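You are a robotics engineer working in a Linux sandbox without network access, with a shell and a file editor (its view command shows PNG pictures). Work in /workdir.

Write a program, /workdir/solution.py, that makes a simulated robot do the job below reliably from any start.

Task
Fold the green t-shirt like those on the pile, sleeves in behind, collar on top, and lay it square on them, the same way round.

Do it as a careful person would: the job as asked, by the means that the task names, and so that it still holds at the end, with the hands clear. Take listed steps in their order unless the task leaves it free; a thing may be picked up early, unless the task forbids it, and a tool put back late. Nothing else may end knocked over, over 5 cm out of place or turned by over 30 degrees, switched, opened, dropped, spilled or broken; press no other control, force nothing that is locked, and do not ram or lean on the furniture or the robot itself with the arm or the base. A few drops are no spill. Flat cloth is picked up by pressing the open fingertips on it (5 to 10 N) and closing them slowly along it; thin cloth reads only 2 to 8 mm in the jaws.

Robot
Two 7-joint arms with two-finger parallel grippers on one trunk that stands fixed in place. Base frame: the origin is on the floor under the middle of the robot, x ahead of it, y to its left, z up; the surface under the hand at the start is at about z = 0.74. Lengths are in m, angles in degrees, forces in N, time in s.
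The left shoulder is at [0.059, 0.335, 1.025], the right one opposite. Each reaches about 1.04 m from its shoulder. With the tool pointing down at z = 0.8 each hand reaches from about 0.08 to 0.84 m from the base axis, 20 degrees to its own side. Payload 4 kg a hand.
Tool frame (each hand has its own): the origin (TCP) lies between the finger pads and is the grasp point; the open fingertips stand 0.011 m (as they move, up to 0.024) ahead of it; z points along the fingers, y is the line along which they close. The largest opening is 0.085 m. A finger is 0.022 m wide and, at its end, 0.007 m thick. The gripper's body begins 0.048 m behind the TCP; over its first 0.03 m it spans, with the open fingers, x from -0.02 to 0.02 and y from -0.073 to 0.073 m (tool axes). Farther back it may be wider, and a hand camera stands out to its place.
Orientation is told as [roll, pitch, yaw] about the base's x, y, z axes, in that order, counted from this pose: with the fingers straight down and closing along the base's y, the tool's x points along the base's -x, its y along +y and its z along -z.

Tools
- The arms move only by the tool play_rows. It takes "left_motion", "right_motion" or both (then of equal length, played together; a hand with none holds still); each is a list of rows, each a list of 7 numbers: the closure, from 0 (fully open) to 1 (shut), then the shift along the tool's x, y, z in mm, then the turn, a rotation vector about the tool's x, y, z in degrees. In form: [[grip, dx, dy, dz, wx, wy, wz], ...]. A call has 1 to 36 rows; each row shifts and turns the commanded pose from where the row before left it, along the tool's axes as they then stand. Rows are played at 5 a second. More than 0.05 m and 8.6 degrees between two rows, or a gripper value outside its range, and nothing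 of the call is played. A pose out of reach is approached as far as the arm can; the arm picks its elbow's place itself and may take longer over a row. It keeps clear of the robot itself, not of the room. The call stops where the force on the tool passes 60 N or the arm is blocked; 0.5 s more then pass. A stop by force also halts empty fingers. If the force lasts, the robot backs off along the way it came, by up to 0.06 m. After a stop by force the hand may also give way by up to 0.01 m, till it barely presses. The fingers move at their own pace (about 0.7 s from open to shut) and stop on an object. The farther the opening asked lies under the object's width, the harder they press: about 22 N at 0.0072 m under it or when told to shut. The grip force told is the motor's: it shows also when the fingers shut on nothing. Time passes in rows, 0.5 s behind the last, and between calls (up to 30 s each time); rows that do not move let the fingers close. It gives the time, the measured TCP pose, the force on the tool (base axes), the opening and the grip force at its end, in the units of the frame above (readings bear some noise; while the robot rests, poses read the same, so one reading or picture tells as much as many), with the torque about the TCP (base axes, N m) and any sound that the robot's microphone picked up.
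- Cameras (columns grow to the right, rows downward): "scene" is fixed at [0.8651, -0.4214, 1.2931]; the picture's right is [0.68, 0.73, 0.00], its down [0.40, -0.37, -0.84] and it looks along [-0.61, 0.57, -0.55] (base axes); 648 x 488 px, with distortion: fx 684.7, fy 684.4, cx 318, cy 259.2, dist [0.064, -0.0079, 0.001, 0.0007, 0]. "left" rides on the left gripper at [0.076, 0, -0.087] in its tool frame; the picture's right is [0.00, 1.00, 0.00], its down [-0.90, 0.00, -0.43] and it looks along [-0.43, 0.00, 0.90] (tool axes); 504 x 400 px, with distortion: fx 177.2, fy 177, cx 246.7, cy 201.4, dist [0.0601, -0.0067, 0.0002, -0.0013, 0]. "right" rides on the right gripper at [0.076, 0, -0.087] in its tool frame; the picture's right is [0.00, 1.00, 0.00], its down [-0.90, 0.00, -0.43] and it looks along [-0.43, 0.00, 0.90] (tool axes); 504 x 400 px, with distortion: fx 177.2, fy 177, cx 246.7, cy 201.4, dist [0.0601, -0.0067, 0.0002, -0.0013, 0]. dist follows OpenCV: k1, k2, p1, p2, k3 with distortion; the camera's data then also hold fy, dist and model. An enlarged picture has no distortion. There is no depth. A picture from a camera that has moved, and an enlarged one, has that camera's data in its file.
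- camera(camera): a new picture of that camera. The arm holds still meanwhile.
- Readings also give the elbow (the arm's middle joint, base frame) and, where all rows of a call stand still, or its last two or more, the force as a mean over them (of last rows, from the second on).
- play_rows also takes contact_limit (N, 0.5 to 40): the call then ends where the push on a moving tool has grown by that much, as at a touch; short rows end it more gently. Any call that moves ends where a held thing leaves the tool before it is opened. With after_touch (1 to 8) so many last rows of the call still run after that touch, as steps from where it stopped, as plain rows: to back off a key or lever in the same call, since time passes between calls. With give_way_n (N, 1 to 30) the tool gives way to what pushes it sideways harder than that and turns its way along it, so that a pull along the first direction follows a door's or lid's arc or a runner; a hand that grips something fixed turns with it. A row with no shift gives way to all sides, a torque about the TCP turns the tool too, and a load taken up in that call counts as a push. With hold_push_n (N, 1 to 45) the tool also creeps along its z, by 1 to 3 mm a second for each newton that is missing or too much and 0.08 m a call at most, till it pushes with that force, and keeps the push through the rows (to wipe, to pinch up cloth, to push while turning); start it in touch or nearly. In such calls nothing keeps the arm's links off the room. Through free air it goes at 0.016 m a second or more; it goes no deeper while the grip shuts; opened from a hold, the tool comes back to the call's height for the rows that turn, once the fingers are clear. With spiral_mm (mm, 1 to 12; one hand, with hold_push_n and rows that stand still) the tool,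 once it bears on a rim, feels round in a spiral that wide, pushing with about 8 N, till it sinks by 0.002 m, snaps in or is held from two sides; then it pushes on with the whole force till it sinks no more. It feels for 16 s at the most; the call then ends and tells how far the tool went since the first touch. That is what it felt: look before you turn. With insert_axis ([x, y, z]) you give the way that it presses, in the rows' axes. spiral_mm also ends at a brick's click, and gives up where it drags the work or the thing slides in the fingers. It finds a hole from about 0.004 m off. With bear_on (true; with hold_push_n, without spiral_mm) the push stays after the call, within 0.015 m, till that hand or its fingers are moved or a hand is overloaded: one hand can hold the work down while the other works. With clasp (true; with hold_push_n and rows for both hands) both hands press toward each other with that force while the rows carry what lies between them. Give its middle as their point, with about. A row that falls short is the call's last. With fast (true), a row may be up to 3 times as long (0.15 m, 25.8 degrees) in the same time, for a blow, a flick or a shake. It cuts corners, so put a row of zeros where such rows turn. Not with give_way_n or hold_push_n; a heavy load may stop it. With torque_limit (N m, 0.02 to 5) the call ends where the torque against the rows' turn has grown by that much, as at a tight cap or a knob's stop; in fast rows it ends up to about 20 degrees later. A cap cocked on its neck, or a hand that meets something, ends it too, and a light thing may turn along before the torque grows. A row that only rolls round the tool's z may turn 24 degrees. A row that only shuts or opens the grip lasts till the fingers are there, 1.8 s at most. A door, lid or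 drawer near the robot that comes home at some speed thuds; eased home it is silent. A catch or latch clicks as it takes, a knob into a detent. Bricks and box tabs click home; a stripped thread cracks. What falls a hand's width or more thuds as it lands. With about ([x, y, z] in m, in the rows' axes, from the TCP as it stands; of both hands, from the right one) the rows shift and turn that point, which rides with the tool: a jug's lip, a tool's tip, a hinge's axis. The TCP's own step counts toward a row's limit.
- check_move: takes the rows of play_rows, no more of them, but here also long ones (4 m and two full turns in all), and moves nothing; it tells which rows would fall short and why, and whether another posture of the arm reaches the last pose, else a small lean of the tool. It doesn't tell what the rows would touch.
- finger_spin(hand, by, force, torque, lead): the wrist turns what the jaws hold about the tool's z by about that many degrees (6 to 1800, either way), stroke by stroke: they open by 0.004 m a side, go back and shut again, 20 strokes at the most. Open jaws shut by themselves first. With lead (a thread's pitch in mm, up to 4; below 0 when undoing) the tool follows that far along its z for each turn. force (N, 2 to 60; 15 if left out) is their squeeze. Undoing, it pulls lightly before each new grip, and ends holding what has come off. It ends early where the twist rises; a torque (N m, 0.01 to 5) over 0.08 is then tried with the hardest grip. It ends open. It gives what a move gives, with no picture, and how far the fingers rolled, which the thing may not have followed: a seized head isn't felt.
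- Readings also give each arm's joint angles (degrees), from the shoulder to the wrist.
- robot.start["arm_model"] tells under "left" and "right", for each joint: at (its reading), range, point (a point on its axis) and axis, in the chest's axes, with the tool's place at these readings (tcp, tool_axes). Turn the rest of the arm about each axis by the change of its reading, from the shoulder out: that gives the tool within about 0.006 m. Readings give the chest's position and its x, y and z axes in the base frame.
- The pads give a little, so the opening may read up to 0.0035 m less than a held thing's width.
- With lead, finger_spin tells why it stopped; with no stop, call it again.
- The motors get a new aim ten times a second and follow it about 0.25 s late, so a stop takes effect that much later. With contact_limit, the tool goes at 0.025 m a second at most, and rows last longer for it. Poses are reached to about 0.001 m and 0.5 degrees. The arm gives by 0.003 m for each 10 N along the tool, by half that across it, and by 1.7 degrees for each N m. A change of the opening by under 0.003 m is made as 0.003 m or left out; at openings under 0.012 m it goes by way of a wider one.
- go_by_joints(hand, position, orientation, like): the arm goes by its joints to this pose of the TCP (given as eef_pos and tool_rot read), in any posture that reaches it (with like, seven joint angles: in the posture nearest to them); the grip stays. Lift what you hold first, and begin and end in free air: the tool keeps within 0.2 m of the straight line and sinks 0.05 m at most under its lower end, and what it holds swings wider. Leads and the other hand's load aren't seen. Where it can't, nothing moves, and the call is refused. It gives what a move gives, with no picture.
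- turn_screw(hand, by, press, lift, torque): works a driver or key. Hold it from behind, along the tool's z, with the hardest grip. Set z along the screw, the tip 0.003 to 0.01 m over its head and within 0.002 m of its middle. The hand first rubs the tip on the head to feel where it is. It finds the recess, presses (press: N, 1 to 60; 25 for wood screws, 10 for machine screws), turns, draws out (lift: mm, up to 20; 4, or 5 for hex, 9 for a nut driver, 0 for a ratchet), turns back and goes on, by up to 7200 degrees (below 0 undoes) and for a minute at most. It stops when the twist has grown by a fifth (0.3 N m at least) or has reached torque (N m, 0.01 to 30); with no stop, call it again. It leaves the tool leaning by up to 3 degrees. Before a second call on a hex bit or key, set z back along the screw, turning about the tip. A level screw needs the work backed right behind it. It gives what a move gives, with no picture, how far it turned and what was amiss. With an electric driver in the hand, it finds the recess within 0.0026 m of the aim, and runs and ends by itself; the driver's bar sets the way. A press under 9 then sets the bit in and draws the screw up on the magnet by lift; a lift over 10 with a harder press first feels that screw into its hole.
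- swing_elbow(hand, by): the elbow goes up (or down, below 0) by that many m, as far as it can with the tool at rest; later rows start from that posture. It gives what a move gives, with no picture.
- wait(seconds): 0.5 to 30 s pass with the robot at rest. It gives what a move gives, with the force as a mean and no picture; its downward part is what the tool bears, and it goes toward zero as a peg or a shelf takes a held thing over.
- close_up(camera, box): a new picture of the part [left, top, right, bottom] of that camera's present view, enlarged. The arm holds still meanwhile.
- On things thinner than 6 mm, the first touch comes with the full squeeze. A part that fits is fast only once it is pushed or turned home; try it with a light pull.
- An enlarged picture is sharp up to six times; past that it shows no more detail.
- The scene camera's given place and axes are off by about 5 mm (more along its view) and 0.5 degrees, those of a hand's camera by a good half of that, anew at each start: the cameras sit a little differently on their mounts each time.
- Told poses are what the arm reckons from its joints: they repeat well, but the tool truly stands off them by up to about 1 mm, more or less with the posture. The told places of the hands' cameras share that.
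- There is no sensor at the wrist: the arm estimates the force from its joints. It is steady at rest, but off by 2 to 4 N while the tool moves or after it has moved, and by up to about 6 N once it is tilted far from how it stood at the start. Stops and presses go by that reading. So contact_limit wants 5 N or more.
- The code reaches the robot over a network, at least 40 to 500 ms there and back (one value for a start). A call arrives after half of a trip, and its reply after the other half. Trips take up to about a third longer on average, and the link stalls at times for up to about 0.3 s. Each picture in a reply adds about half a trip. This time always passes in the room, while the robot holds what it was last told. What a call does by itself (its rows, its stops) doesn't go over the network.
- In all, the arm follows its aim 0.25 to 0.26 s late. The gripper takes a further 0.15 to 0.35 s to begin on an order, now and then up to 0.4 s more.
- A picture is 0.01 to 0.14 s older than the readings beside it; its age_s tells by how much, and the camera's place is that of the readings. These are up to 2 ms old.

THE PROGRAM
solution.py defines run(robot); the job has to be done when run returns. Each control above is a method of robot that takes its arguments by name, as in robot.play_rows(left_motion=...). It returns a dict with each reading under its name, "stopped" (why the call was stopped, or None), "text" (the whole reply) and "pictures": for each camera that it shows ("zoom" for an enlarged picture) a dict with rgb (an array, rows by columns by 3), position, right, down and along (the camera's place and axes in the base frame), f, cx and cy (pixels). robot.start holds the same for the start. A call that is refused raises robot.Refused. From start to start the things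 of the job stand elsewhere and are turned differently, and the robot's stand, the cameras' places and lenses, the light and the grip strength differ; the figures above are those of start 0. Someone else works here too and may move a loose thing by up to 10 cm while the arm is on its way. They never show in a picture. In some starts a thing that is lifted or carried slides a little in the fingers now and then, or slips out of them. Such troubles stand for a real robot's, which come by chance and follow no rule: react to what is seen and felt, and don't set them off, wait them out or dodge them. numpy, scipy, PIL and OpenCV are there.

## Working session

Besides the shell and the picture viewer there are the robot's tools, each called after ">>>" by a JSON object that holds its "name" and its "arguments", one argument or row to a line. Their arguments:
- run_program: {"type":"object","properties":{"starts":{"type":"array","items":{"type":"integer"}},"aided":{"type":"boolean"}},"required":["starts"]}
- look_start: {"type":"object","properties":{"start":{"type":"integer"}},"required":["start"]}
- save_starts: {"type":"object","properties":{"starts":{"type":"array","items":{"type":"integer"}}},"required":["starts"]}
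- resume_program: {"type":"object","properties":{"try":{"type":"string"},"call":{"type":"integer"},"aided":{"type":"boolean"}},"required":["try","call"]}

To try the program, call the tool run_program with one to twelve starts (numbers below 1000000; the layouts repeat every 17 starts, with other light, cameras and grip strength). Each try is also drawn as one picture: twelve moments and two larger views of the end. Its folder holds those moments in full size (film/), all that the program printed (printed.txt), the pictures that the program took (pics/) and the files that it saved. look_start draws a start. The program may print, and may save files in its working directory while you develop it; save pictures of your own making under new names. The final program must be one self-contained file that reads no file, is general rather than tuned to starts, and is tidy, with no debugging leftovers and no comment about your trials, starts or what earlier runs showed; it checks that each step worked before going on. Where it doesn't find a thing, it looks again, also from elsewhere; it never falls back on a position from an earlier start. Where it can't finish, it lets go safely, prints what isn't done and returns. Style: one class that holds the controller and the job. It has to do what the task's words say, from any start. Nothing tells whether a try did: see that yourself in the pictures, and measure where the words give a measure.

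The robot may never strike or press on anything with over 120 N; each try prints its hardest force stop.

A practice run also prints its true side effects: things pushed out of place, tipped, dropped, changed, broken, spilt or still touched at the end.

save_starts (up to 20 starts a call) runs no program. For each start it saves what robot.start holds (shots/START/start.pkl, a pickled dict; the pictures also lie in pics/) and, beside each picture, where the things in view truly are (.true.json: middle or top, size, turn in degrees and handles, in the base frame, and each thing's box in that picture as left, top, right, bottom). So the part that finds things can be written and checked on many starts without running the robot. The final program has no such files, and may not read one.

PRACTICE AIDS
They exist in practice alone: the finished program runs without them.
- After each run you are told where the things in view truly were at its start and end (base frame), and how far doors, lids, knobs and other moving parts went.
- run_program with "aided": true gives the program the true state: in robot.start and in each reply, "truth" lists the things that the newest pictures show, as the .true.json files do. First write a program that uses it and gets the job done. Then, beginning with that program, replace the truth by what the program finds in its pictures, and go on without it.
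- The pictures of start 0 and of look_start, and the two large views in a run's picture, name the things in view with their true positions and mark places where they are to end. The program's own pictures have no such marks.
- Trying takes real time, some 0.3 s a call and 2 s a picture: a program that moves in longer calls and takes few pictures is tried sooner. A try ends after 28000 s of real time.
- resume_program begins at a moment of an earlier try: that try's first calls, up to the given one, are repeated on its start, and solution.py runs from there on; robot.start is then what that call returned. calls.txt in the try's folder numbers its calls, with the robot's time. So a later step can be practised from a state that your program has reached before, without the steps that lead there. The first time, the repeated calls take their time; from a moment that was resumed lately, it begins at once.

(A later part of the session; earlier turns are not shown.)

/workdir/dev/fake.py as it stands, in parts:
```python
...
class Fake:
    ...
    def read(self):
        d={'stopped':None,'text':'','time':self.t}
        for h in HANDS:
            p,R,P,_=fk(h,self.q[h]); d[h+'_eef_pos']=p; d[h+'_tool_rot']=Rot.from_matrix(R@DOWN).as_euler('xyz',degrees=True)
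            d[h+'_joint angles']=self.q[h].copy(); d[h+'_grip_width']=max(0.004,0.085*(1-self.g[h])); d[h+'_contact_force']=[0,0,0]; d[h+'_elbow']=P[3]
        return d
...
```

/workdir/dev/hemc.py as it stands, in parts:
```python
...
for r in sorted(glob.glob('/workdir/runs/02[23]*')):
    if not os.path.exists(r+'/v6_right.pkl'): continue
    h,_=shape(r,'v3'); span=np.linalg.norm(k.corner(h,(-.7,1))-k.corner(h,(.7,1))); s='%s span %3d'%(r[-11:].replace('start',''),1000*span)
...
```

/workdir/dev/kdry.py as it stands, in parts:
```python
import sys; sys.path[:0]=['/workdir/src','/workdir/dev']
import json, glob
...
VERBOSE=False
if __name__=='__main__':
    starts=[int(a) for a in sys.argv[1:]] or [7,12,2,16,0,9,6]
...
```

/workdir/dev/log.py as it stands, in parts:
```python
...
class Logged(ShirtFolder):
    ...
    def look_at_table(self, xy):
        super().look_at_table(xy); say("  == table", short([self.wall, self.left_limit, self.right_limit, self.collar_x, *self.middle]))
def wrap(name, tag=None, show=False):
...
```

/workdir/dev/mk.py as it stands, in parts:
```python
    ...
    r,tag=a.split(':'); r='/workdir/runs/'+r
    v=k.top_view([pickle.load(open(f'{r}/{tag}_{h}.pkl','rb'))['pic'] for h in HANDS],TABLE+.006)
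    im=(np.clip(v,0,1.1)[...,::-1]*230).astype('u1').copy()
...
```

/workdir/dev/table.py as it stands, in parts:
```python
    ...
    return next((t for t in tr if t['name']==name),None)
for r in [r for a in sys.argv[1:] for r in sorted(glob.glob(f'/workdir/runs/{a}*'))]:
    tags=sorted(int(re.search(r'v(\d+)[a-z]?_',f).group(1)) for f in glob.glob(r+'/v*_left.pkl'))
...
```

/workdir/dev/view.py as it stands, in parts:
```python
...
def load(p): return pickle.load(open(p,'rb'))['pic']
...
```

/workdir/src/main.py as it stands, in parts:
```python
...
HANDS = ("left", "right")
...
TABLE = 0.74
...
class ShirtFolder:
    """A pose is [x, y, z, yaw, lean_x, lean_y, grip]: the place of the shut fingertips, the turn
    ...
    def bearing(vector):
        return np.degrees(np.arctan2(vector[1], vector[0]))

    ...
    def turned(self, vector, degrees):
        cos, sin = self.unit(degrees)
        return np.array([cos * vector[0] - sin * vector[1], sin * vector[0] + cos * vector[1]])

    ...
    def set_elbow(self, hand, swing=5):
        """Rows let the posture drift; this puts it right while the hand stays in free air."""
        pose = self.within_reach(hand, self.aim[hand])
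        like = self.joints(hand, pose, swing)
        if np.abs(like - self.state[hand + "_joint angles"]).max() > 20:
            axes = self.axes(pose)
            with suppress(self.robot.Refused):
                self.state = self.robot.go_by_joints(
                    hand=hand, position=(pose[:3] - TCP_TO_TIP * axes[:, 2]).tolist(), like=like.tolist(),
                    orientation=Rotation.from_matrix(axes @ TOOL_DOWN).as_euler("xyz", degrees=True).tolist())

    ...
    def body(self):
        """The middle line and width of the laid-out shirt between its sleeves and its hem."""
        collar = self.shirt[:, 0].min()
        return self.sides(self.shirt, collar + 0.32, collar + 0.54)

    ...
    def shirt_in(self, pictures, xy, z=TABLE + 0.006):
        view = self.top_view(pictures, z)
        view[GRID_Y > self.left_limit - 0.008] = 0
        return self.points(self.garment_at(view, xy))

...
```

>>> {"name": "run_program", "arguments": {
  "starts": [71,80,82,76,70,85,86,87,88,89,90,92],
  "aided": true
}}

```text
start 71: the program ran to its end; ended at 246 s after 108 calls; force stops 0; side effects: none; picture: runs/027_start71/film.png
truly, at the start (base frame, m): green t-shirt middle [0.497, -0.049, 0.753], its own corners (two of the hem, then the upper outer ends) [[0.69, -0.276, 0.742], [0.697, 0.148, 0.741], [0.376, 0.208, 0.75], [0.385, -0.28, 0.777]], the middle of its top edge [0.361, -0.036, 0.742], 45% lying open; small martini glass middle [0.617, -0.395, 0.796], turned 90.0 degrees; folded green t-shirt middle [0.474, 0.426, 0.769], turned -89.0 degrees; folded green t-shirt middle [0.491, 0.431, 0.749], turned -91.0 degrees; carafe stopper middle [0.61, -0.468, 0.758], turned 90.0 degrees; napkin middle [0.428, -0.495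, 0.74], its own corners [[0.295, -0.359, 0.741], [0.291, -0.619, 0.742], [0.554, -0.626, 0.741], [0.558, -0.366, 0.741]], 100% lying open; small holder middle [0.61, -0.496, 0.746], turned -90.0 degrees; atomiser cap middle [0.61, -0.522, 0.764], turned 90.0 degrees
truly, at the end (base frame, m): green t-shirt middle [0.461, 0.432, 0.794], its own corners (two of the hem, then the upper outer ends) [[0.613, 0.534, 0.781], [0.603, 0.359, 0.801], [0.519, 0.433, 0.789], [0.539, 0.495, 0.799]], the middle of its top edge [0.634, 0.418, 0.781], 29% lying open; folded green t-shirt middle [0.475, 0.43, 0.769], turned -89.0 degrees; small martini glass middle [0.617, -0.395, 0.796], turned 90.0 degrees
The shirt lies folded on the pile.

start 80: the program ran to its end; ended at 252 s after 103 calls; force stops 0; side effects: none; picture: runs/027_start80/film.png
truly, at the start (base frame, m): green t-shirt middle [0.556, 0.073, 0.753], its own corners (two of the hem, then the upper outer ends) [[0.743, -0.158, 0.742], [0.757, 0.263, 0.741], [0.44, 0.333, 0.751], [0.438, -0.154, 0.778]], the middle of its top edge [0.42, 0.089, 0.742], 45% lying open; small martini glass middle [0.667, -0.295, 0.796], turned 90.0 degrees; folded green t-shirt middle [0.524, 0.526, 0.769], turned -89.0 degrees; folded green t-shirt middle [0.541, 0.531, 0.749], turned -91.0 degrees; carafe stopper middle [0.66, -0.368, 0.758], turned 90.0 degrees; napkin middle [0.478, -0.395, 0.74], its own corners [[0.345, -0.259, 0.741], [0.341, -0.519, 0.742], [0.604, -0.526, 0.741], [0.608, -0.266, 0.741]], 100% lying open; small holder middle [0.66, -0.396, 0.746], turned -90.0 degrees; atomiser cap middle [0.66, -0.422, 0.764], turned 90.0 degrees
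truly, at the end (base frame, m): green t-shirt middle [0.507, 0.515, 0.792], its own corners (two of the hem, then the upper outer ends) [[0.649, 0.579, 0.79], [0.673, 0.386, 0.778], [0.568, 0.508, 0.795], [0.593, 0.545, 0.794]], the middle of its top edge [0.685, 0.529, 0.781], 29% lying open; small martini glass middle [0.667, -0.295, 0.796], turned 90.0 degrees; folded green t-shirt middle [0.523, 0.526, 0.769], turned -89.0 degrees; napkin middle [0.478, -0.395, 0.74], its own corners [[0.345, -0.259, 0.741], [0.341, -0.519, 0.742], [0.604, -0.526, 0.741], [0.608, -0.266, 0.741]], 100% lying open; folded green t-shirt middle [0.541, 0.531, 0.749], turned -91.0 degrees; carafe stopper middle [0.66, -0.368, 0.758], turned 90.0 degrees
The shirt lies folded on the pile.

start 82: the program ran to its end; ended at 259 s after 100 calls; force stops 0; side effects: none; picture: runs/027_start82/film.png
truly, at the start (base frame, m): green t-shirt middle [0.414, 0.036, 0.753], its own corners (two of the hem, then the upper outer ends) [[0.634, -0.165, 0.742], [0.584, 0.253, 0.741], [0.26, 0.276, 0.75], [0.332, -0.208, 0.778]], the middle of its top edge [0.276, 0.031, 0.742], 45% lying open; folded green t-shirt middle [0.424, 0.526, 0.769], turned -89.0 degrees; small martini glass middle [0.567, -0.295, 0.796], turned 90.0 degrees; folded green t-shirt middle [0.441, 0.531, 0.749], turned -91.0 degrees; carafe stopper middle [0.56, -0.368, 0.758], turned 90.0 degrees; laundry basket middle [0.78, 0.54, 0.777], turned -90.0 degrees; napkin middle [0.378, -0.395, 0.74], its own corners [[0.245, -0.259, 0.741], [0.241, -0.519, 0.742], [0.504, -0.526, 0.741], [0.508, -0.266, 0.741]], 100% lying open; small holder middle [0.56, -0.396, 0.746], turned -90.0 degrees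; atomiser cap middle [0.56, -0.422, 0.764], turned 90.0 degrees
truly, at the end (base frame, m): green t-shirt middle [0.398, 0.515, 0.794], its own corners (two of the hem, then the upper outer ends) [[0.502, 0.585, 0.786], [0.548, 0.452, 0.781], [0.441, 0.51, 0.792], [0.481, 0.532, 0.802]], the middle of its top edge [0.582, 0.517, 0.781], 29% lying open; small martini glass middle [0.567, -0.295, 0.796], turned 90.0 degrees; folded green t-shirt middle [0.423, 0.526, 0.769], turned -89.0 degrees; napkin middle [0.378, -0.395, 0.74], its own corners [[0.245, -0.259, 0.741], [0.241, -0.519, 0.742], [0.504, -0.526, 0.741], [0.508, -0.266, 0.741]], 100% lying open; folded green t-shirt middle [0.441, 0.531, 0.749], turned -91.0 degrees
The shirt lies folded on the pile.

start 76: the program ran to its end; ended at 243 s after 105 calls; force stops 0; side effects: none; picture: runs/027_start76/film.png
truly, at the start (base frame, m): green t-shirt middle [0.42, 0.023, 0.753], its own corners (two of the hem, then the upper outer ends) [[0.624, -0.194, 0.742], [0.606, 0.226, 0.741], [0.285, 0.273, 0.75], [0.32, -0.213, 0.778]], the middle of its top edge [0.283, 0.028, 0.742], 45% lying open; small martini glass middle [0.567, -0.345, 0.796], turned 90.0 degrees; carafe stopper middle [0.56, -0.418, 0.758], turned 90.0 degrees; folded green t-shirt middle [0.415, 0.482, 0.769], turned -89.0 degrees; small holder middle [0.56, -0.446, 0.746], turned -90.0 degrees; atomiser cap middle [0.56, -0.472, 0.764], turned 90.0 degrees; folded green t-shirt middle [0.433, 0.488, 0.749], turned -91.0 degrees; napkin middle [0.378, -0.445, 0.74], its own corners [[0.245, -0.309, 0.741], [0.241, -0.569, 0.742], [0.504, -0.576, 0.741], [0.508, -0.316, 0.741]], 100% lying open
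truly, at the end (base frame, m): green t-shirt middle [0.394, 0.482, 0.792], its own corners (two of the hem, then the upper outer ends) [[0.54, 0.555, 0.781], [0.523, 0.393, 0.785], [0.459, 0.452, 0.784], [0.48, 0.54, 0.788]], the middle of its top edge [0.581, 0.485, 0.781], 29% lying open; folded green t-shirt middle [0.416, 0.485, 0.769], turned -89.0 degrees; folded green t-shirt middle [0.433, 0.488, 0.749], turned -91.0 degrees
The shirt lies folded on the pile.

start 70: the program ran to its end; ended at 249 s after 100 calls; force stops 0; side effects: none; picture: runs/027_start70/film.png
truly, at the start (base frame, m): green t-shirt middle [0.42, -0.125, 0.753], its own corners (two of the hem, then the upper outer ends) [[0.604, -0.359, 0.742], [0.624, 0.061, 0.741], [0.308, 0.136, 0.751], [0.299, -0.351, 0.777]], the middle of its top edge [0.284, -0.107, 0.742], 45% lying open; small martini glass middle [0.567, -0.495, 0.796], turned 90.0 degrees; carafe stopper middle [0.56, -0.568, 0.758], turned 90.0 degrees; small holder middle [0.56, -0.596, 0.746], turned -90.0 degrees; atomiser cap middle [0.56, -0.622, 0.764], turned 90.0 degrees; napkin middle [0.379, -0.595, 0.74], its own corners [[0.245, -0.459, 0.741], [0.241, -0.719, 0.742], [0.504, -0.726, 0.741], [0.508, -0.466, 0.741]], 100% lying open; folded green t-shirt middle [0.409, 0.33, 0.769], turned -88.0 degrees; folded green t-shirt middle [0.425, 0.336, 0.749], turned -90.0 degrees; copper cup middle [0.567, -0.696, 0.761], turned 90.0 degrees
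truly, at the end (base frame, m): green t-shirt middle [0.39, 0.333, 0.792], its own corners (two of the hem, then the upper outer ends) [[0.539, 0.402, 0.782], [0.564, 0.272, 0.781], [0.433, 0.337, 0.786], [0.473, 0.343, 0.792]], the middle of its top edge [0.566, 0.336, 0.788], 28% lying open; folded green t-shirt middle [0.408, 0.33, 0.769], turned -88.0 degrees; folded green t-shirt middle [0.425, 0.336, 0.749], turned -90.0 degrees
The shirt lies folded on the pile.

start 85: the program ran to its end; ended at 228 s after 102 calls; force stops 0; side effects: none; picture: runs/027_start85/film.png
truly, at the start (base frame, m): green t-shirt middle [0.545, -0.055, 0.753], its own corners (two of the hem, then the upper outer ends) [[0.748, -0.272, 0.742], [0.734, 0.151, 0.741], [0.41, 0.195, 0.751], [0.444, -0.291, 0.777]], the middle of its top edge [0.408, -0.049, 0.742], 45% lying open; folded green t-shirt middle [0.523, 0.426, 0.769], turned -89.0 degrees; folded green t-shirt middle [0.541, 0.431, 0.749], turned -91.0 degrees; small martini glass middle [0.667, -0.395, 0.796], turned 90.0 degrees
truly, at the end (base frame, m): green t-shirt middle [0.503, 0.415, 0.794], its own corners (two of the hem, then the upper outer ends) [[0.648, 0.479, 0.781], [0.645, 0.356, 0.785], [0.578, 0.453, 0.783], [0.575, 0.432, 0.801]], the middle of its top edge [0.678, 0.398, 0.781], 27% lying open; folded green t-shirt middle [0.523, 0.426, 0.769], turned -89.0 degrees; folded green t-shirt middle [0.541, 0.431, 0.749], turned -91.0 degrees; small martini glass middle [0.667, -0.395, 0.796], turned 90.0 degrees
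The shirt lies folded on the pile.

start 86: the program ran to its end; ended at 243 s after 107 calls; force stops 0; side effects: none; picture: runs/027_start86/film.png
truly, at the start (base frame, m): green t-shirt middle [0.415, -0.084, 0.753], its own corners (two of the hem, then the upper outer ends) [[0.589, -0.326, 0.742], [0.628, 0.093, 0.741], [0.315, 0.182, 0.75], [0.284, -0.305, 0.777]], the middle of its top edge [0.281, -0.06, 0.742], 45% lying open; small martini glass middle [0.567, -0.445, 0.796], turned 90.0 degrees; folded green t-shirt middle [0.423, 0.376, 0.769], turned -89.0 degrees; carafe stopper middle [0.56, -0.518, 0.758], turned 90.0 degrees; folded green t-shirt middle [0.441, 0.381, 0.749], turned -91.0 degrees; small holder middle [0.56, -0.546, 0.746], turned -90.0 degrees; atomiser cap middle [0.56, -0.572, 0.764], turned 90.0 degrees; napkin middle [0.379, -0.545, 0.74], its own corners [[0.245, -0.409, 0.741], [0.241, -0.669, 0.742], [0.504, -0.676, 0.741], [0.508, -0.416, 0.741]], 100% lying open
truly, at the end (base frame, m): green t-shirt middle [0.408, 0.375, 0.792], its own corners (two of the hem, then the upper outer ends) [[0.516, 0.498, 0.781], [0.541, 0.279, 0.786], [0.476, 0.366, 0.784], [0.485, 0.39, 0.785]], the middle of its top edge [0.597, 0.388, 0.781], 31% lying open; folded green t-shirt middle [0.423, 0.376, 0.769], turned -89.0 degrees
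The shirt lies folded on the pile.

start 87: the program ran to its end; ended at 247 s after 102 calls; force stops 0; side effects: none; picture: runs/027_start87/film.png
truly, at the start (base frame, m): green t-shirt middle [0.42, -0.125, 0.753], its own corners (two of the hem, then the upper outer ends) [[0.603, -0.36, 0.742], [0.624, 0.061, 0.741], [0.308, 0.136, 0.751], [0.298, -0.352, 0.777]], the middle of its top edge [0.284, -0.107, 0.742], 45% lying open; small martini glass middle [0.567, -0.495, 0.796], turned 90.0 degrees; folded green t-shirt middle [0.409, 0.329, 0.769], turned -88.0 degrees; carafe stopper middle [0.56, -0.568, 0.758], turned 90.0 degrees; folded green t-shirt middle [0.425, 0.336, 0.749], turned -90.0 degrees; atomiser cap middle [0.56, -0.622, 0.764], turned 90.0 degrees; small holder middle [0.56, -0.596, 0.746], turned -90.0 degrees; napkin middle [0.378, -0.595, 0.74], its own corners [[0.245, -0.459, 0.741], [0.241, -0.719, 0.742], [0.504, -0.726, 0.741], [0.508, -0.466, 0.741]], 100% lying open; laundry basket middle [0.78, 0.34, 0.777], turned -90.0 degrees
truly, at the end (base frame, m): green t-shirt middle [0.397, 0.328, 0.795], its own corners (two of the hem, then the upper outer ends) [[0.534, 0.432, 0.781], [0.523, 0.26, 0.79], [0.479, 0.285, 0.79], [0.471, 0.33, 0.804]], the middle of its top edge [0.578, 0.348, 0.781], 29% lying open; folded green t-shirt middle [0.409, 0.329, 0.769], turned -88.0 degrees; folded green t-shirt middle [0.425, 0.336, 0.749], turned -90.0 degrees
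The shirt lies folded on the pile.

start 88: the program ran to its end; ended at 228 s after 99 calls; force stops 0; side effects: none; picture: runs/027_start88/film.png
truly, at the start (base frame, m): green t-shirt middle [0.497, -0.049, 0.753], its own corners (two of the hem, then the upper outer ends) [[0.69, -0.276, 0.742], [0.697, 0.148, 0.741], [0.376, 0.208, 0.75], [0.385, -0.28, 0.777]], the middle of its top edge [0.361, -0.036, 0.742], 45% lying open; folded green t-shirt middle [0.474, 0.426, 0.769], turned -89.0 degrees; folded green t-shirt middle [0.491, 0.431, 0.749], turned -91.0 degrees; small martini glass middle [0.617, -0.395, 0.796], turned 90.0 degrees; laundry basket middle [0.83, 0.44, 0.777], turned -90.0 degrees
truly, at the end (base frame, m): green t-shirt middle [0.454, 0.427, 0.795], its own corners (two of the hem, then the upper outer ends) [[0.577, 0.504, 0.781], [0.576, 0.369, 0.781], [0.536, 0.426, 0.785], [0.542, 0.433, 0.813]], the middle of its top edge [0.652, 0.426, 0.781], 27% lying open; folded green t-shirt middle [0.475, 0.429, 0.769], turned -88.0 degrees; small martini glass middle [0.617, -0.395, 0.796], turned 90.0 degrees; folded green t-shirt middle [0.491, 0.434, 0.749], turned -91.0 degrees
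The shirt lies folded on the pile.

start 89: the program ran to its end; ended at 264 s after 112 calls; force stops 0; side effects: none; picture: runs/027_start89/film.png
truly, at the start (base frame, m): green t-shirt middle [0.498, -0.004, 0.753], its own corners (two of the hem, then the upper outer ends) [[0.702, -0.221, 0.742], [0.684, 0.2, 0.741], [0.362, 0.246, 0.75], [0.398, -0.241, 0.777]], the middle of its top edge [0.361, 0.001, 0.742], 45% lying open; small martini glass middle [0.617, -0.345, 0.796], turned 90.0 degrees; folded green t-shirt middle [0.46, 0.479, 0.769], turned -90.0 degrees; carafe stopper middle [0.61, -0.418, 0.758], turned 90.0 degrees; folded green t-shirt middle [0.477, 0.482, 0.749], turned -93.0 degrees; small holder middle [0.61, -0.446, 0.746], turned -90.0 degrees; napkin middle [0.429, -0.445, 0.74], its own corners [[0.295, -0.309, 0.741], [0.291, -0.569, 0.742], [0.554, -0.576, 0.741], [0.558, -0.316, 0.741]], 100% lying open; atomiser cap middle [0.61, -0.472, 0.764], turned 90.0 degrees
truly, at the end (base frame, m): green t-shirt middle [0.444, 0.479, 0.791], its own corners (two of the hem, then the upper outer ends) [[0.559, 0.534, 0.783], [0.59, 0.414, 0.792], [0.52, 0.459, 0.793], [0.527, 0.516, 0.788]], the middle of its top edge [0.632, 0.477, 0.781], 31% lying open; small martini glass middle [0.617, -0.345, 0.796], turned 90.0 degrees; folded green t-shirt middle [0.46, 0.479, 0.769], turned -90.0 degrees; folded green t-shirt middle [0.477, 0.482, 0.749], turned -93.0 degrees; napkin middle [0.429, -0.445, 0.74], its own corners [[0.295, -0.309, 0.741], [0.291, -0.569, 0.742], [0.554, -0.576, 0.741], [0.558, -0.316, 0.741]], 100% lying open
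The shirt lies folded on the pile.

start 90: the program ran to its end; ended at 243 s after 99 calls; force stops 0; side effects: none; picture: runs/027_start90/film.png
truly, at the start (base frame, m): green t-shirt middle [0.445, -0.116, 0.753], its own corners (two of the hem, then the upper outer ends) [[0.674, -0.307, 0.742], [0.608, 0.112, 0.741], [0.282, 0.116, 0.75], [0.374, -0.362, 0.778]], the middle of its top edge [0.308, -0.127, 0.742], 45% lying open; small martini glass middle [0.567, -0.445, 0.796], turned 90.0 degrees; carafe stopper middle [0.56, -0.518, 0.758], turned 90.0 degrees; small holder middle [0.56, -0.546, 0.746], turned -90.0 degrees; atomiser cap middle [0.56, -0.572, 0.764], turned 90.0 degrees; folded green t-shirt middle [0.423, 0.376, 0.769], turned -89.0 degrees; napkin middle [0.379, -0.545, 0.74], its own corners [[0.245, -0.409, 0.741], [0.241, -0.669, 0.742], [0.504, -0.676, 0.741], [0.508, -0.416, 0.741]], 100% lying open; folded green t-shirt middle [0.441, 0.381, 0.749], turned -91.0 degrees; copper cup middle [0.567, -0.646, 0.761], turned 90.0 degrees; laundry basket middle [0.78, 0.39, 0.777], turned -90.0 degrees
truly, at the end (base frame, m): green t-shirt middle [0.408, 0.374, 0.794], its own corners (two of the hem, then the upper outer ends) [[0.525, 0.454, 0.795], [0.525, 0.29, 0.791], [0.476, 0.382, 0.802], [0.488, 0.433, 0.791]], the middle of its top edge [0.597, 0.365, 0.781], 29% lying open; folded green t-shirt middle [0.423, 0.376, 0.769], turned -89.0 degrees; folded green t-shirt middle [0.441, 0.381, 0.749], turned -91.0 degrees; small martini glass middle [0.567, -0.445, 0.796], turned 90.0 degrees
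The shirt lies folded on the pile.

start 92: the program ran to its end; ended at 257 s after 111 calls; force stops 0; side effects: none; picture: runs/027_start92/film.png
truly, at the start (base frame, m): green t-shirt middle [0.538, -0.135, 0.753], its own corners (two of the hem, then the upper outer ends) [[0.718, -0.372, 0.742], [0.747, 0.051, 0.741], [0.43, 0.129, 0.75], [0.413, -0.359, 0.778]], the middle of its top edge [0.402, -0.115, 0.742], 46% lying open; small martini glass middle [0.667, -0.495, 0.796], turned 90.0 degrees; folded green t-shirt middle [0.524, 0.326, 0.769], turned -89.0 degrees; folded green t-shirt middle [0.541, 0.331, 0.749], turned -91.0 degrees; carafe stopper middle [0.66, -0.568, 0.758], turned 90.0 degrees; napkin middle [0.478, -0.595, 0.74], its own corners [[0.345, -0.459, 0.741], [0.341, -0.719, 0.742], [0.604, -0.726, 0.741], [0.608, -0.466, 0.741]], 100% lying open; small holder middle [0.66, -0.596, 0.746], turned -90.0 degrees; atomiser cap middle [0.66, -0.622, 0.764], turned 90.0 degrees
truly, at the end (base frame, m): green t-shirt middle [0.504, 0.327, 0.794], its own corners (two of the hem, then the upper outer ends) [[0.639, 0.386, 0.782], [0.625, 0.245, 0.784], [0.581, 0.319, 0.801], [0.553, 0.448, 0.802]], the middle of its top edge [0.691, 0.333, 0.781], 29% lying open; folded green t-shirt middle [0.523, 0.326, 0.769], turned -89.0 degrees; folded green t-shirt middle [0.541, 0.331, 0.749], turned -91.0 degrees
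The shirt lies folded on the pile.
```

```bash
cd /workdir; cat > dev/snapt.py <<'E'
import sys,glob,re,pickle,os
for r in sorted(glob.glob(f'/workdir/runs/{sys.argv[1]}*')):
    L=open(r+'/log.txt').read().split('\n'); v=L[0].split()[-1]
    S=[re.findall(r'[fvl] *([+-]? *\d+)',l.split('L ',1)[1]) for l in L if l.startswith('snap')]
    print(r[-8:].replace('start',''),v,' | '.join('L%4s,%3s R%4s,%3s l%4s'%(*s[:4],s[5]) for s in (S[0],)+tuple(S[2:])),'strokes',len(glob.glob(r+'/v4[a-z]_left.pkl')))
E
python3 dev/snapt.py 027; python3 dev/final.py 027; for r in runs/027*; do [ -f $r/v4a_left.pkl ] || { ln -s v4_left.pkl $r/v4z_left.pkl; ln -s v4_right.pkl $r/v4z_right.pkl; }; [ -f $r/v4a_left.pkl ] && { ln -s v4a_left.pkl $r/v4z_left.pkl; ln -s v4a_right.pkl $r/v4z_right.pkl; }; done; python3 dev/stages.py 027 v4z:0.2:0.96:0.38 v6:0.22:0.97:0.38:0.755; rm runs/027*/v4z*
```

```text
_70 b L  -7,-200 R +40,-281 l -26 | L -12,241 R -15,236 l -21 | L -21,232 R -17,249 l  -6 | L+109,268 R+101,291 l +19 strokes 0
_71 b L +48,-193 R  +9,-283 l -25 | L -33,179 R  -9,276 l +45 | L -17,209 R -12,268 l +45 | L+147,262 R+110,304 l +52 strokes 1
_76 a L  +3,-168 R +43,-287 l -37 | L  -3,214 R -20,258 l +24 | L  -1,202 R  -4,265 l +57 | L+138,257 R +87,289 l +56 strokes 1
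_80 b L  -1,-209 R +41,-270 l -31 | L  -6,244 R -24,242 l -12 | L -23,230 R -15,244 l  -4 | L+126,324 R+105,278 l  -1 strokes 0
_82 b L  +7,-149 R +32,-286 l -56 | L -59,203 R +17,270 l +22 | L -11,201 R  +1,259 l +29 | L+106,226 R+110,320 l +23 strokes 0
_85 a L +49,-229 R -19,-267 l  -3 | L  +8,242 R  +4,242 l  -5 | L +10,221 R  -4,266 l +28 | L+124,266 R +89,264 l +37 strokes 0
_86 b L +20,-173 R +28,-289 l -43 | L -15,225 R -12,261 l  +4 | L  +0,219 R -15,268 l +31 | L+122,242 R +87,280 l +37 strokes 1
_87 b L  +1,-193 R +48,-281 l -31 | L  -7,239 R -34,258 l  +7 | L -14,217 R -21,260 l +25 | L+124,263 R +92,285 l +42 strokes 0
_88 a L  +3,-219 R +30,-275 l -22 | L -14,228 R -19,246 l  +5 | L  -7,214 R  -6,273 l +36 | L+131,239 R+100,341 l +44 strokes 0
_89 b L  +4,-210 R +47,-272 l -25 | L -17,237 R +20,241 l  -7 | L  -6,225 R  +2,243 l  +9 | L+150,264 R+152,319 l +15 strokes 2
_90 a L  +5,-200 R +11,-281 l -27 | L  +2,242 R -12,250 l  +1 | L  -1,220 R -11,258 l +23 | L+124,247 R +92,306 l +50 strokes 0
_92 b L +40,-203 R +13,-282 l -21 | L -10,252 R -13,230 l -14 | L  -6,224 R -22,242 l +10 | L+136,270 R +93,263 l +39 strokes 2
027_start70 L+12 R+4 far-7 near+6 293x350 (277x351)
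027_start71 L+16 R+16 far-5 near+2 307x344 (274x347)
027_start76 L+3 R+16 far-1 near+12 298x364 (278x352)
027_start80 L-5 R+21 far+0 near+2 294x355 (277x353)
027_start82 L+0 R+26 far-6 near+8 302x351 (276x349)
027_start85 L-6 R+15 far-7 near+9 285x351 (276x350)
027_start86 L+22 R+15 far+12 near+4 316x369 (278x352)
027_start87 L+10 R+12 far+8 near+4 301x364 (277x352)
027_start88 L-6 R+0 far+15 near+9 270x375 (277x350)
027_start89 L+11 R+18 far+7 near+11 304x368 (274x349)
027_start90 L+3 R+11 far+6 near+3 289x357 (274x347)
027_start92 L+7 R+9 far+4 near+3 292x359 (276x351)
```

View /workdir/pics/o.png

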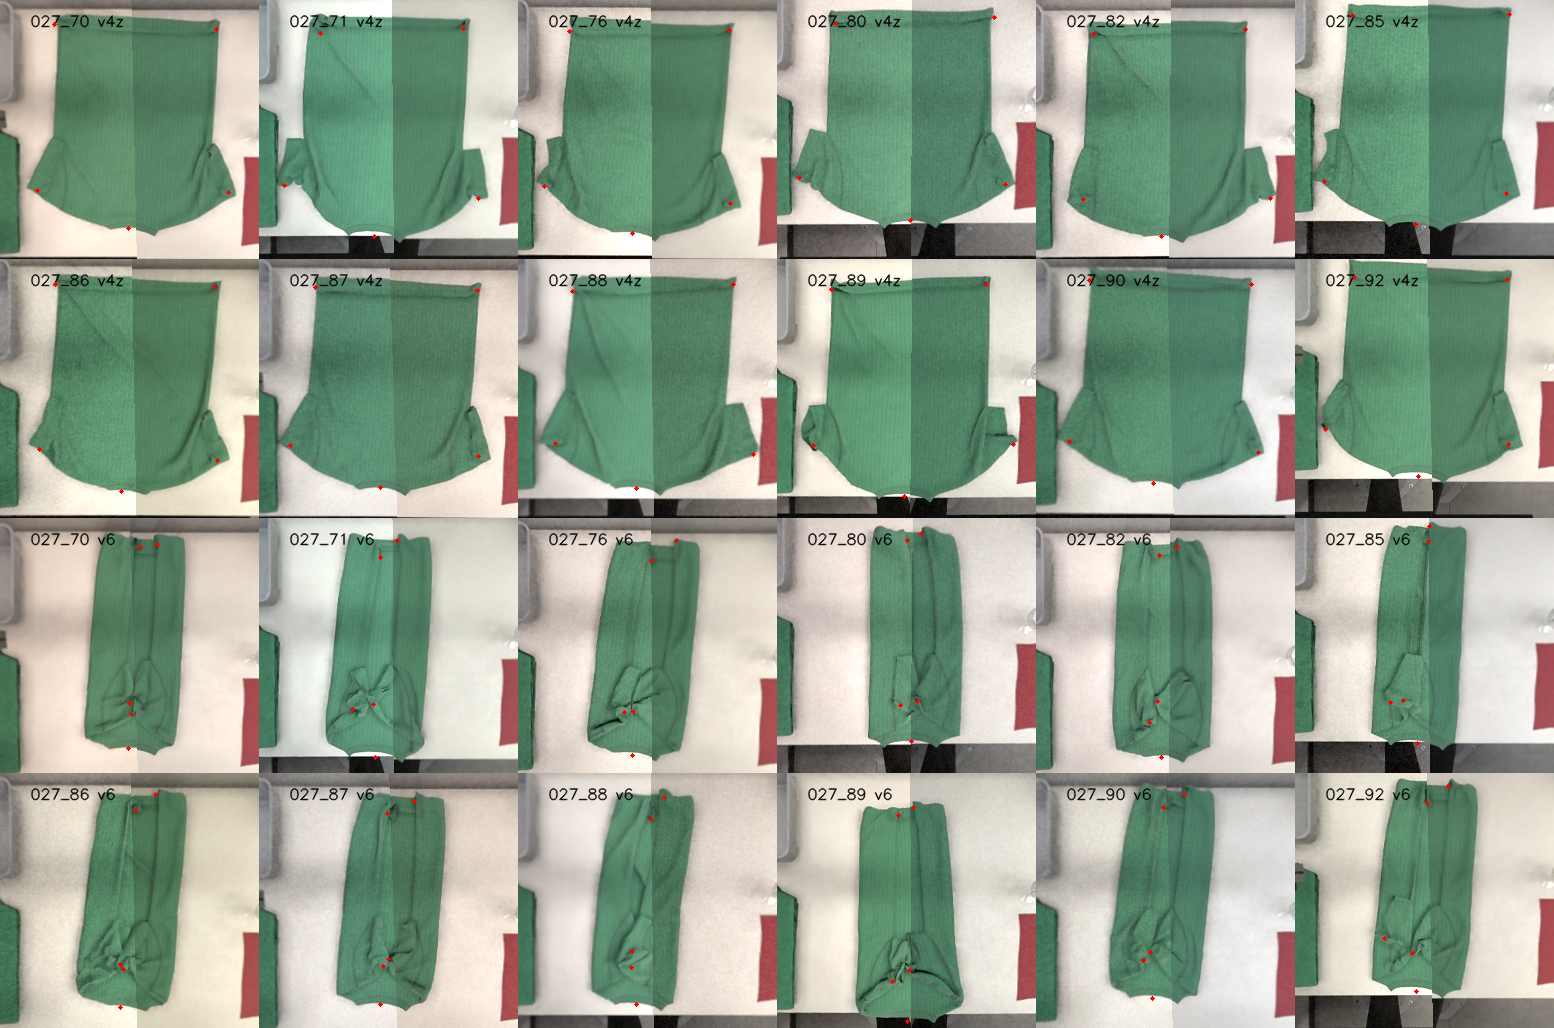

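```bash
cd /workdir && cat > dev/profs.py <<'E'
import sys; sys.path[:0]=['/workdir/src','/workdir/dev']
import glob,pickle,os,ast,re
from main import *
k=ShirtFolder.__new__(ShirtFolder)
def shape(r,tag,z=TABLE+.006):
    ds=[pickle.load(open(f'{r}/{tag}_{h}.pkl','rb')) for h in HANDS]
    k.left_limit=ast.literal_eval([l for l in open(r+'/log.txt') if '== table' in l][-1].split('table')[1].strip())[1]
    tr=ds[0]['truth'] or []; tr=tr['things'] if isinstance(tr,dict) else tr
    t=next((t for t in tr if t['name']=='green t-shirt'),None)
    p=[d['pic'] for d in ds]; c=(p[0]['position'][:2]+np.array(p[1]['position'][:2]))/2
    return k.shirt_in(p,c,z),t
US=(0.05,0.1,0.15,0.2,0.3,0.4,0.5,0.58)
def prof(pts,m,al,out,us=US):
    u=(pts-m)@al; u-=u.min(); v=(pts-m)@out
    return np.array([v[np.abs(u-x)<.01].max(initial=-9) for x in us])
f=lambda a:' '.join('%+3d'%x for x in np.clip(1000*a,-99,99))
if __name__=='__main__':
  A=[]
  for r in [r for a in sys.argv[1:] for r in sorted(glob.glob(f'/workdir/runs/{a}*'))]:
    if not os.path.exists(r+'/v6_right.pkl'): continue
    k.shirt,t=shape(r,'v4'); m,al,w=k.body(); ac=k.turned(al,90); nk=(np.array(t['neck'][:2])-m)@ac if t else 0
    b,_=shape(r,'v5'); c,t6=shape(r,'v6')
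    L5=prof(b,m,al,ac)-.1375; L=prof(c,m,al,ac)-.1375; R=prof(c,m,al,-ac)-.1375; n6=(np.array(t6['neck'][:2])-m)@ac if t6 else 0
    print(r[-11:].replace('start',''),'rot%+2.0f neck%+3d%+3d'%(k.bearing(al),1000*nk,1000*n6),'L',f(L),'R',f(R),'W',f(L+R)[:19]); A.append(np.r_[L5,L,R,L+R])
  A=np.array(A)
  for n,i in (('L5',0),('L',8),('R',16),('W',24)): print(n,'mean',f(A[:,i:i+8].mean(0)),'sd',f(A[:,i:i+8].std(0)))
E
python3 dev/profs.py 024 027
```

```text
024_42 rot-5 neck+14+16 L  -9  -7  -3  -3  -5  -8 -14 -22 R -10  -4  -3  -1  +4  +9  +8  +4 W -19 -11  -6  -5  -1
024_57 rot-4 neck +5+10 L  -6  +0  -2  -6  -6  -8 -15 -31 R  -5  -4  -6  -7  -5  -2  -2  -4 W -12  -5  -8 -13 -12
024_63 rot-4 neck -9 -8 L  +6 +14 +19 +22 +23 +19  +9  -2 R -27 -22 -21 -19 -15 -13 -12 -13 W -20  -8  -1  +2  +8
024_69 rot-2 neck -8 -7 L  +0  +2  -1  -7 -11 -14 -18 -27 R  -1  +0  +6 +14 +13 +11  +7  +0 W  -2  +3  +4  +7  +1
024_70 rot-4 neck -2 -1 L  -8  -2  -5  -3  -4  -7 -12 -21 R +20 +19 +18 +16 +11  +9  +4  -1 W +11 +17 +13 +12  +6
024_71 rot-13 neck+33+23 L -17 -14 -12 -14  +8 +26 +26 +16 R +17 +13  +4  -1  -7 -20 -33 -51 W  +0  -1  -8 -15  +0
024_76 rot-5 neck +2 +6 L  +9 +14  +1  +0  -3  -9 -18 -30 R -11  -7  -7  -6  +1  +2  +1  -1 W  -1  +7  -5  -6  -2
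024_80 rot-6 neck -6 +0 L  +0  +6 +33 +38  +0  -3 -11 -22 R  +2  +6  +8  +7  +8  +7  +6  -2 W  +2 +12 +41 +46  +8
024_81 rot-3 neck+10 +8 L -13 -13 -16 -18 -14 -14 -15 -22 R  +3  +9  +8  +5  +5  +1  -2  -9 W -10  -4  -8 -13  -9
024_82 rot-2 neck -2 -4 L  -4  +4 +52 +43 +13  +9  +5  -6 R -17 -17 -11  -6  +0  +2  -2  -6 W -22 -12 +41 +36 +13
024_83 rot-2 neck -7 -8 L  -2  +0  +0  -3  -4  -5  -9 -17 R  +0  +4  +8  +9  +5  +2  -2 -11 W  -2  +3  +7  +5  +1
024_84 rot-3 neck -1 +0 L  -6  +2  +2  +0  -2  -7 -10 -19 R  +4  +7  +9 +11  +8  +5  +3  -3 W  -1  +9 +11 +11  +6
027_70 rot-3 neck -4 -5 L -10  -8 -11 -11 -11 -13 -15 -21 R  -1  +1  +3  +4  +3  +1  +1  -2 W -12  -6  -7  -7  -8
027_71 rot-4 neck -2 -3 L  +5 +10 +11  +6  +2  +0  -1 -11 R  +2  -6  -5  -4  -3  -3  -4  -7 W  +7  +3  +5  +2  +0
027_76 rot-5 neck +0 -1 L  -4  +0  -1  -3  -3  -6 -13 -22 R  +2  +6  +9 +10  +8  +8  +8  +6 W  -1  +6  +7  +6  +4
027_80 rot-1 neck -9 -8 L -21 -23 -20 -23 -22 -19 -20 -21 R +10 +12 +13 +15 +15 +12  +7  +0 W -10 -10  -6  -8  -6
027_82 rot-1 neck +1 -1 L  -2  +7  +8  +7  +6  +4  +2  -3 R  +1  +2  +3  +3  +1  +0  -3 -11 W  +0  +9 +11 +11  +7
027_85 rot-4 neck -7-11 L -12  -9  -9  -9  -8  -4  -5 -12 R -19 -18 -17 -21 -20 -26 -27 -29 W -32 -28 -27 -31 -29
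027_86 rot-5 neck +0 +2 L  +0  +3  +2  +0  -4  -7 -14 -19 R  -4  +1  +3  +2  -1  +2  +2  +2 W  -5  +4  +6  +3  -5
027_87 rot-5 neck +3 +3 L  -2  +0  +0  +0  -2  -3  -9 -25 R  -3  +6  +9  +9  +8  +9  +7  +1 W  -6  +6  +9 +10  +6
027_88 rot-5 neck +0 +0 L  -1  +3  +6  +6  +4  -1  -6 -22 R -34 -31 -32 -34 -37 -29 -24 -19 W -35 -28 -26 -28 -33
027_89 rot+1 neck-10 -8 L  +4  +6  +1  -1  -2  -8 -12 -15 R +26 +29 +19 +14  +6  +3  -2  -9 W +31 +35 +21 +13  +3
027_90 rot-4 neck +3 +4 L  -5  +2  +3  +3  -4  -9 -17 -29 R -14 -11  -9  -8  -6  -3  -2  -8 W -20  -8  -5  -5 -10
027_92 rot-4 neck -7 -4 L  -9  -5  -6  -8 -12 -14 -21 -35 R  -4  +1  +6  +7  +5  +5  +6  +3 W -14  -4  +0  +0  -7
L5 mean  -4  +0  +2  +0  -2  -4  -9 -18 sd  +7  +8 +14 +15  +9 +10 +10 +11
L mean  -4  +0  +2  +0  -2  -4  -9 -18 sd  +7  +8 +15 +15  +9 +10 +10 +10
R mean  -2  +0  +0  +0  +0  +0  -2  -7 sd +13 +13 +12 +12 +11 +11 +11 +12
W mean  -7  +0  +2  +1  -2  -4 -11 -25 sd +13 +13 +16 +17 +10 +10  +8  +8
```

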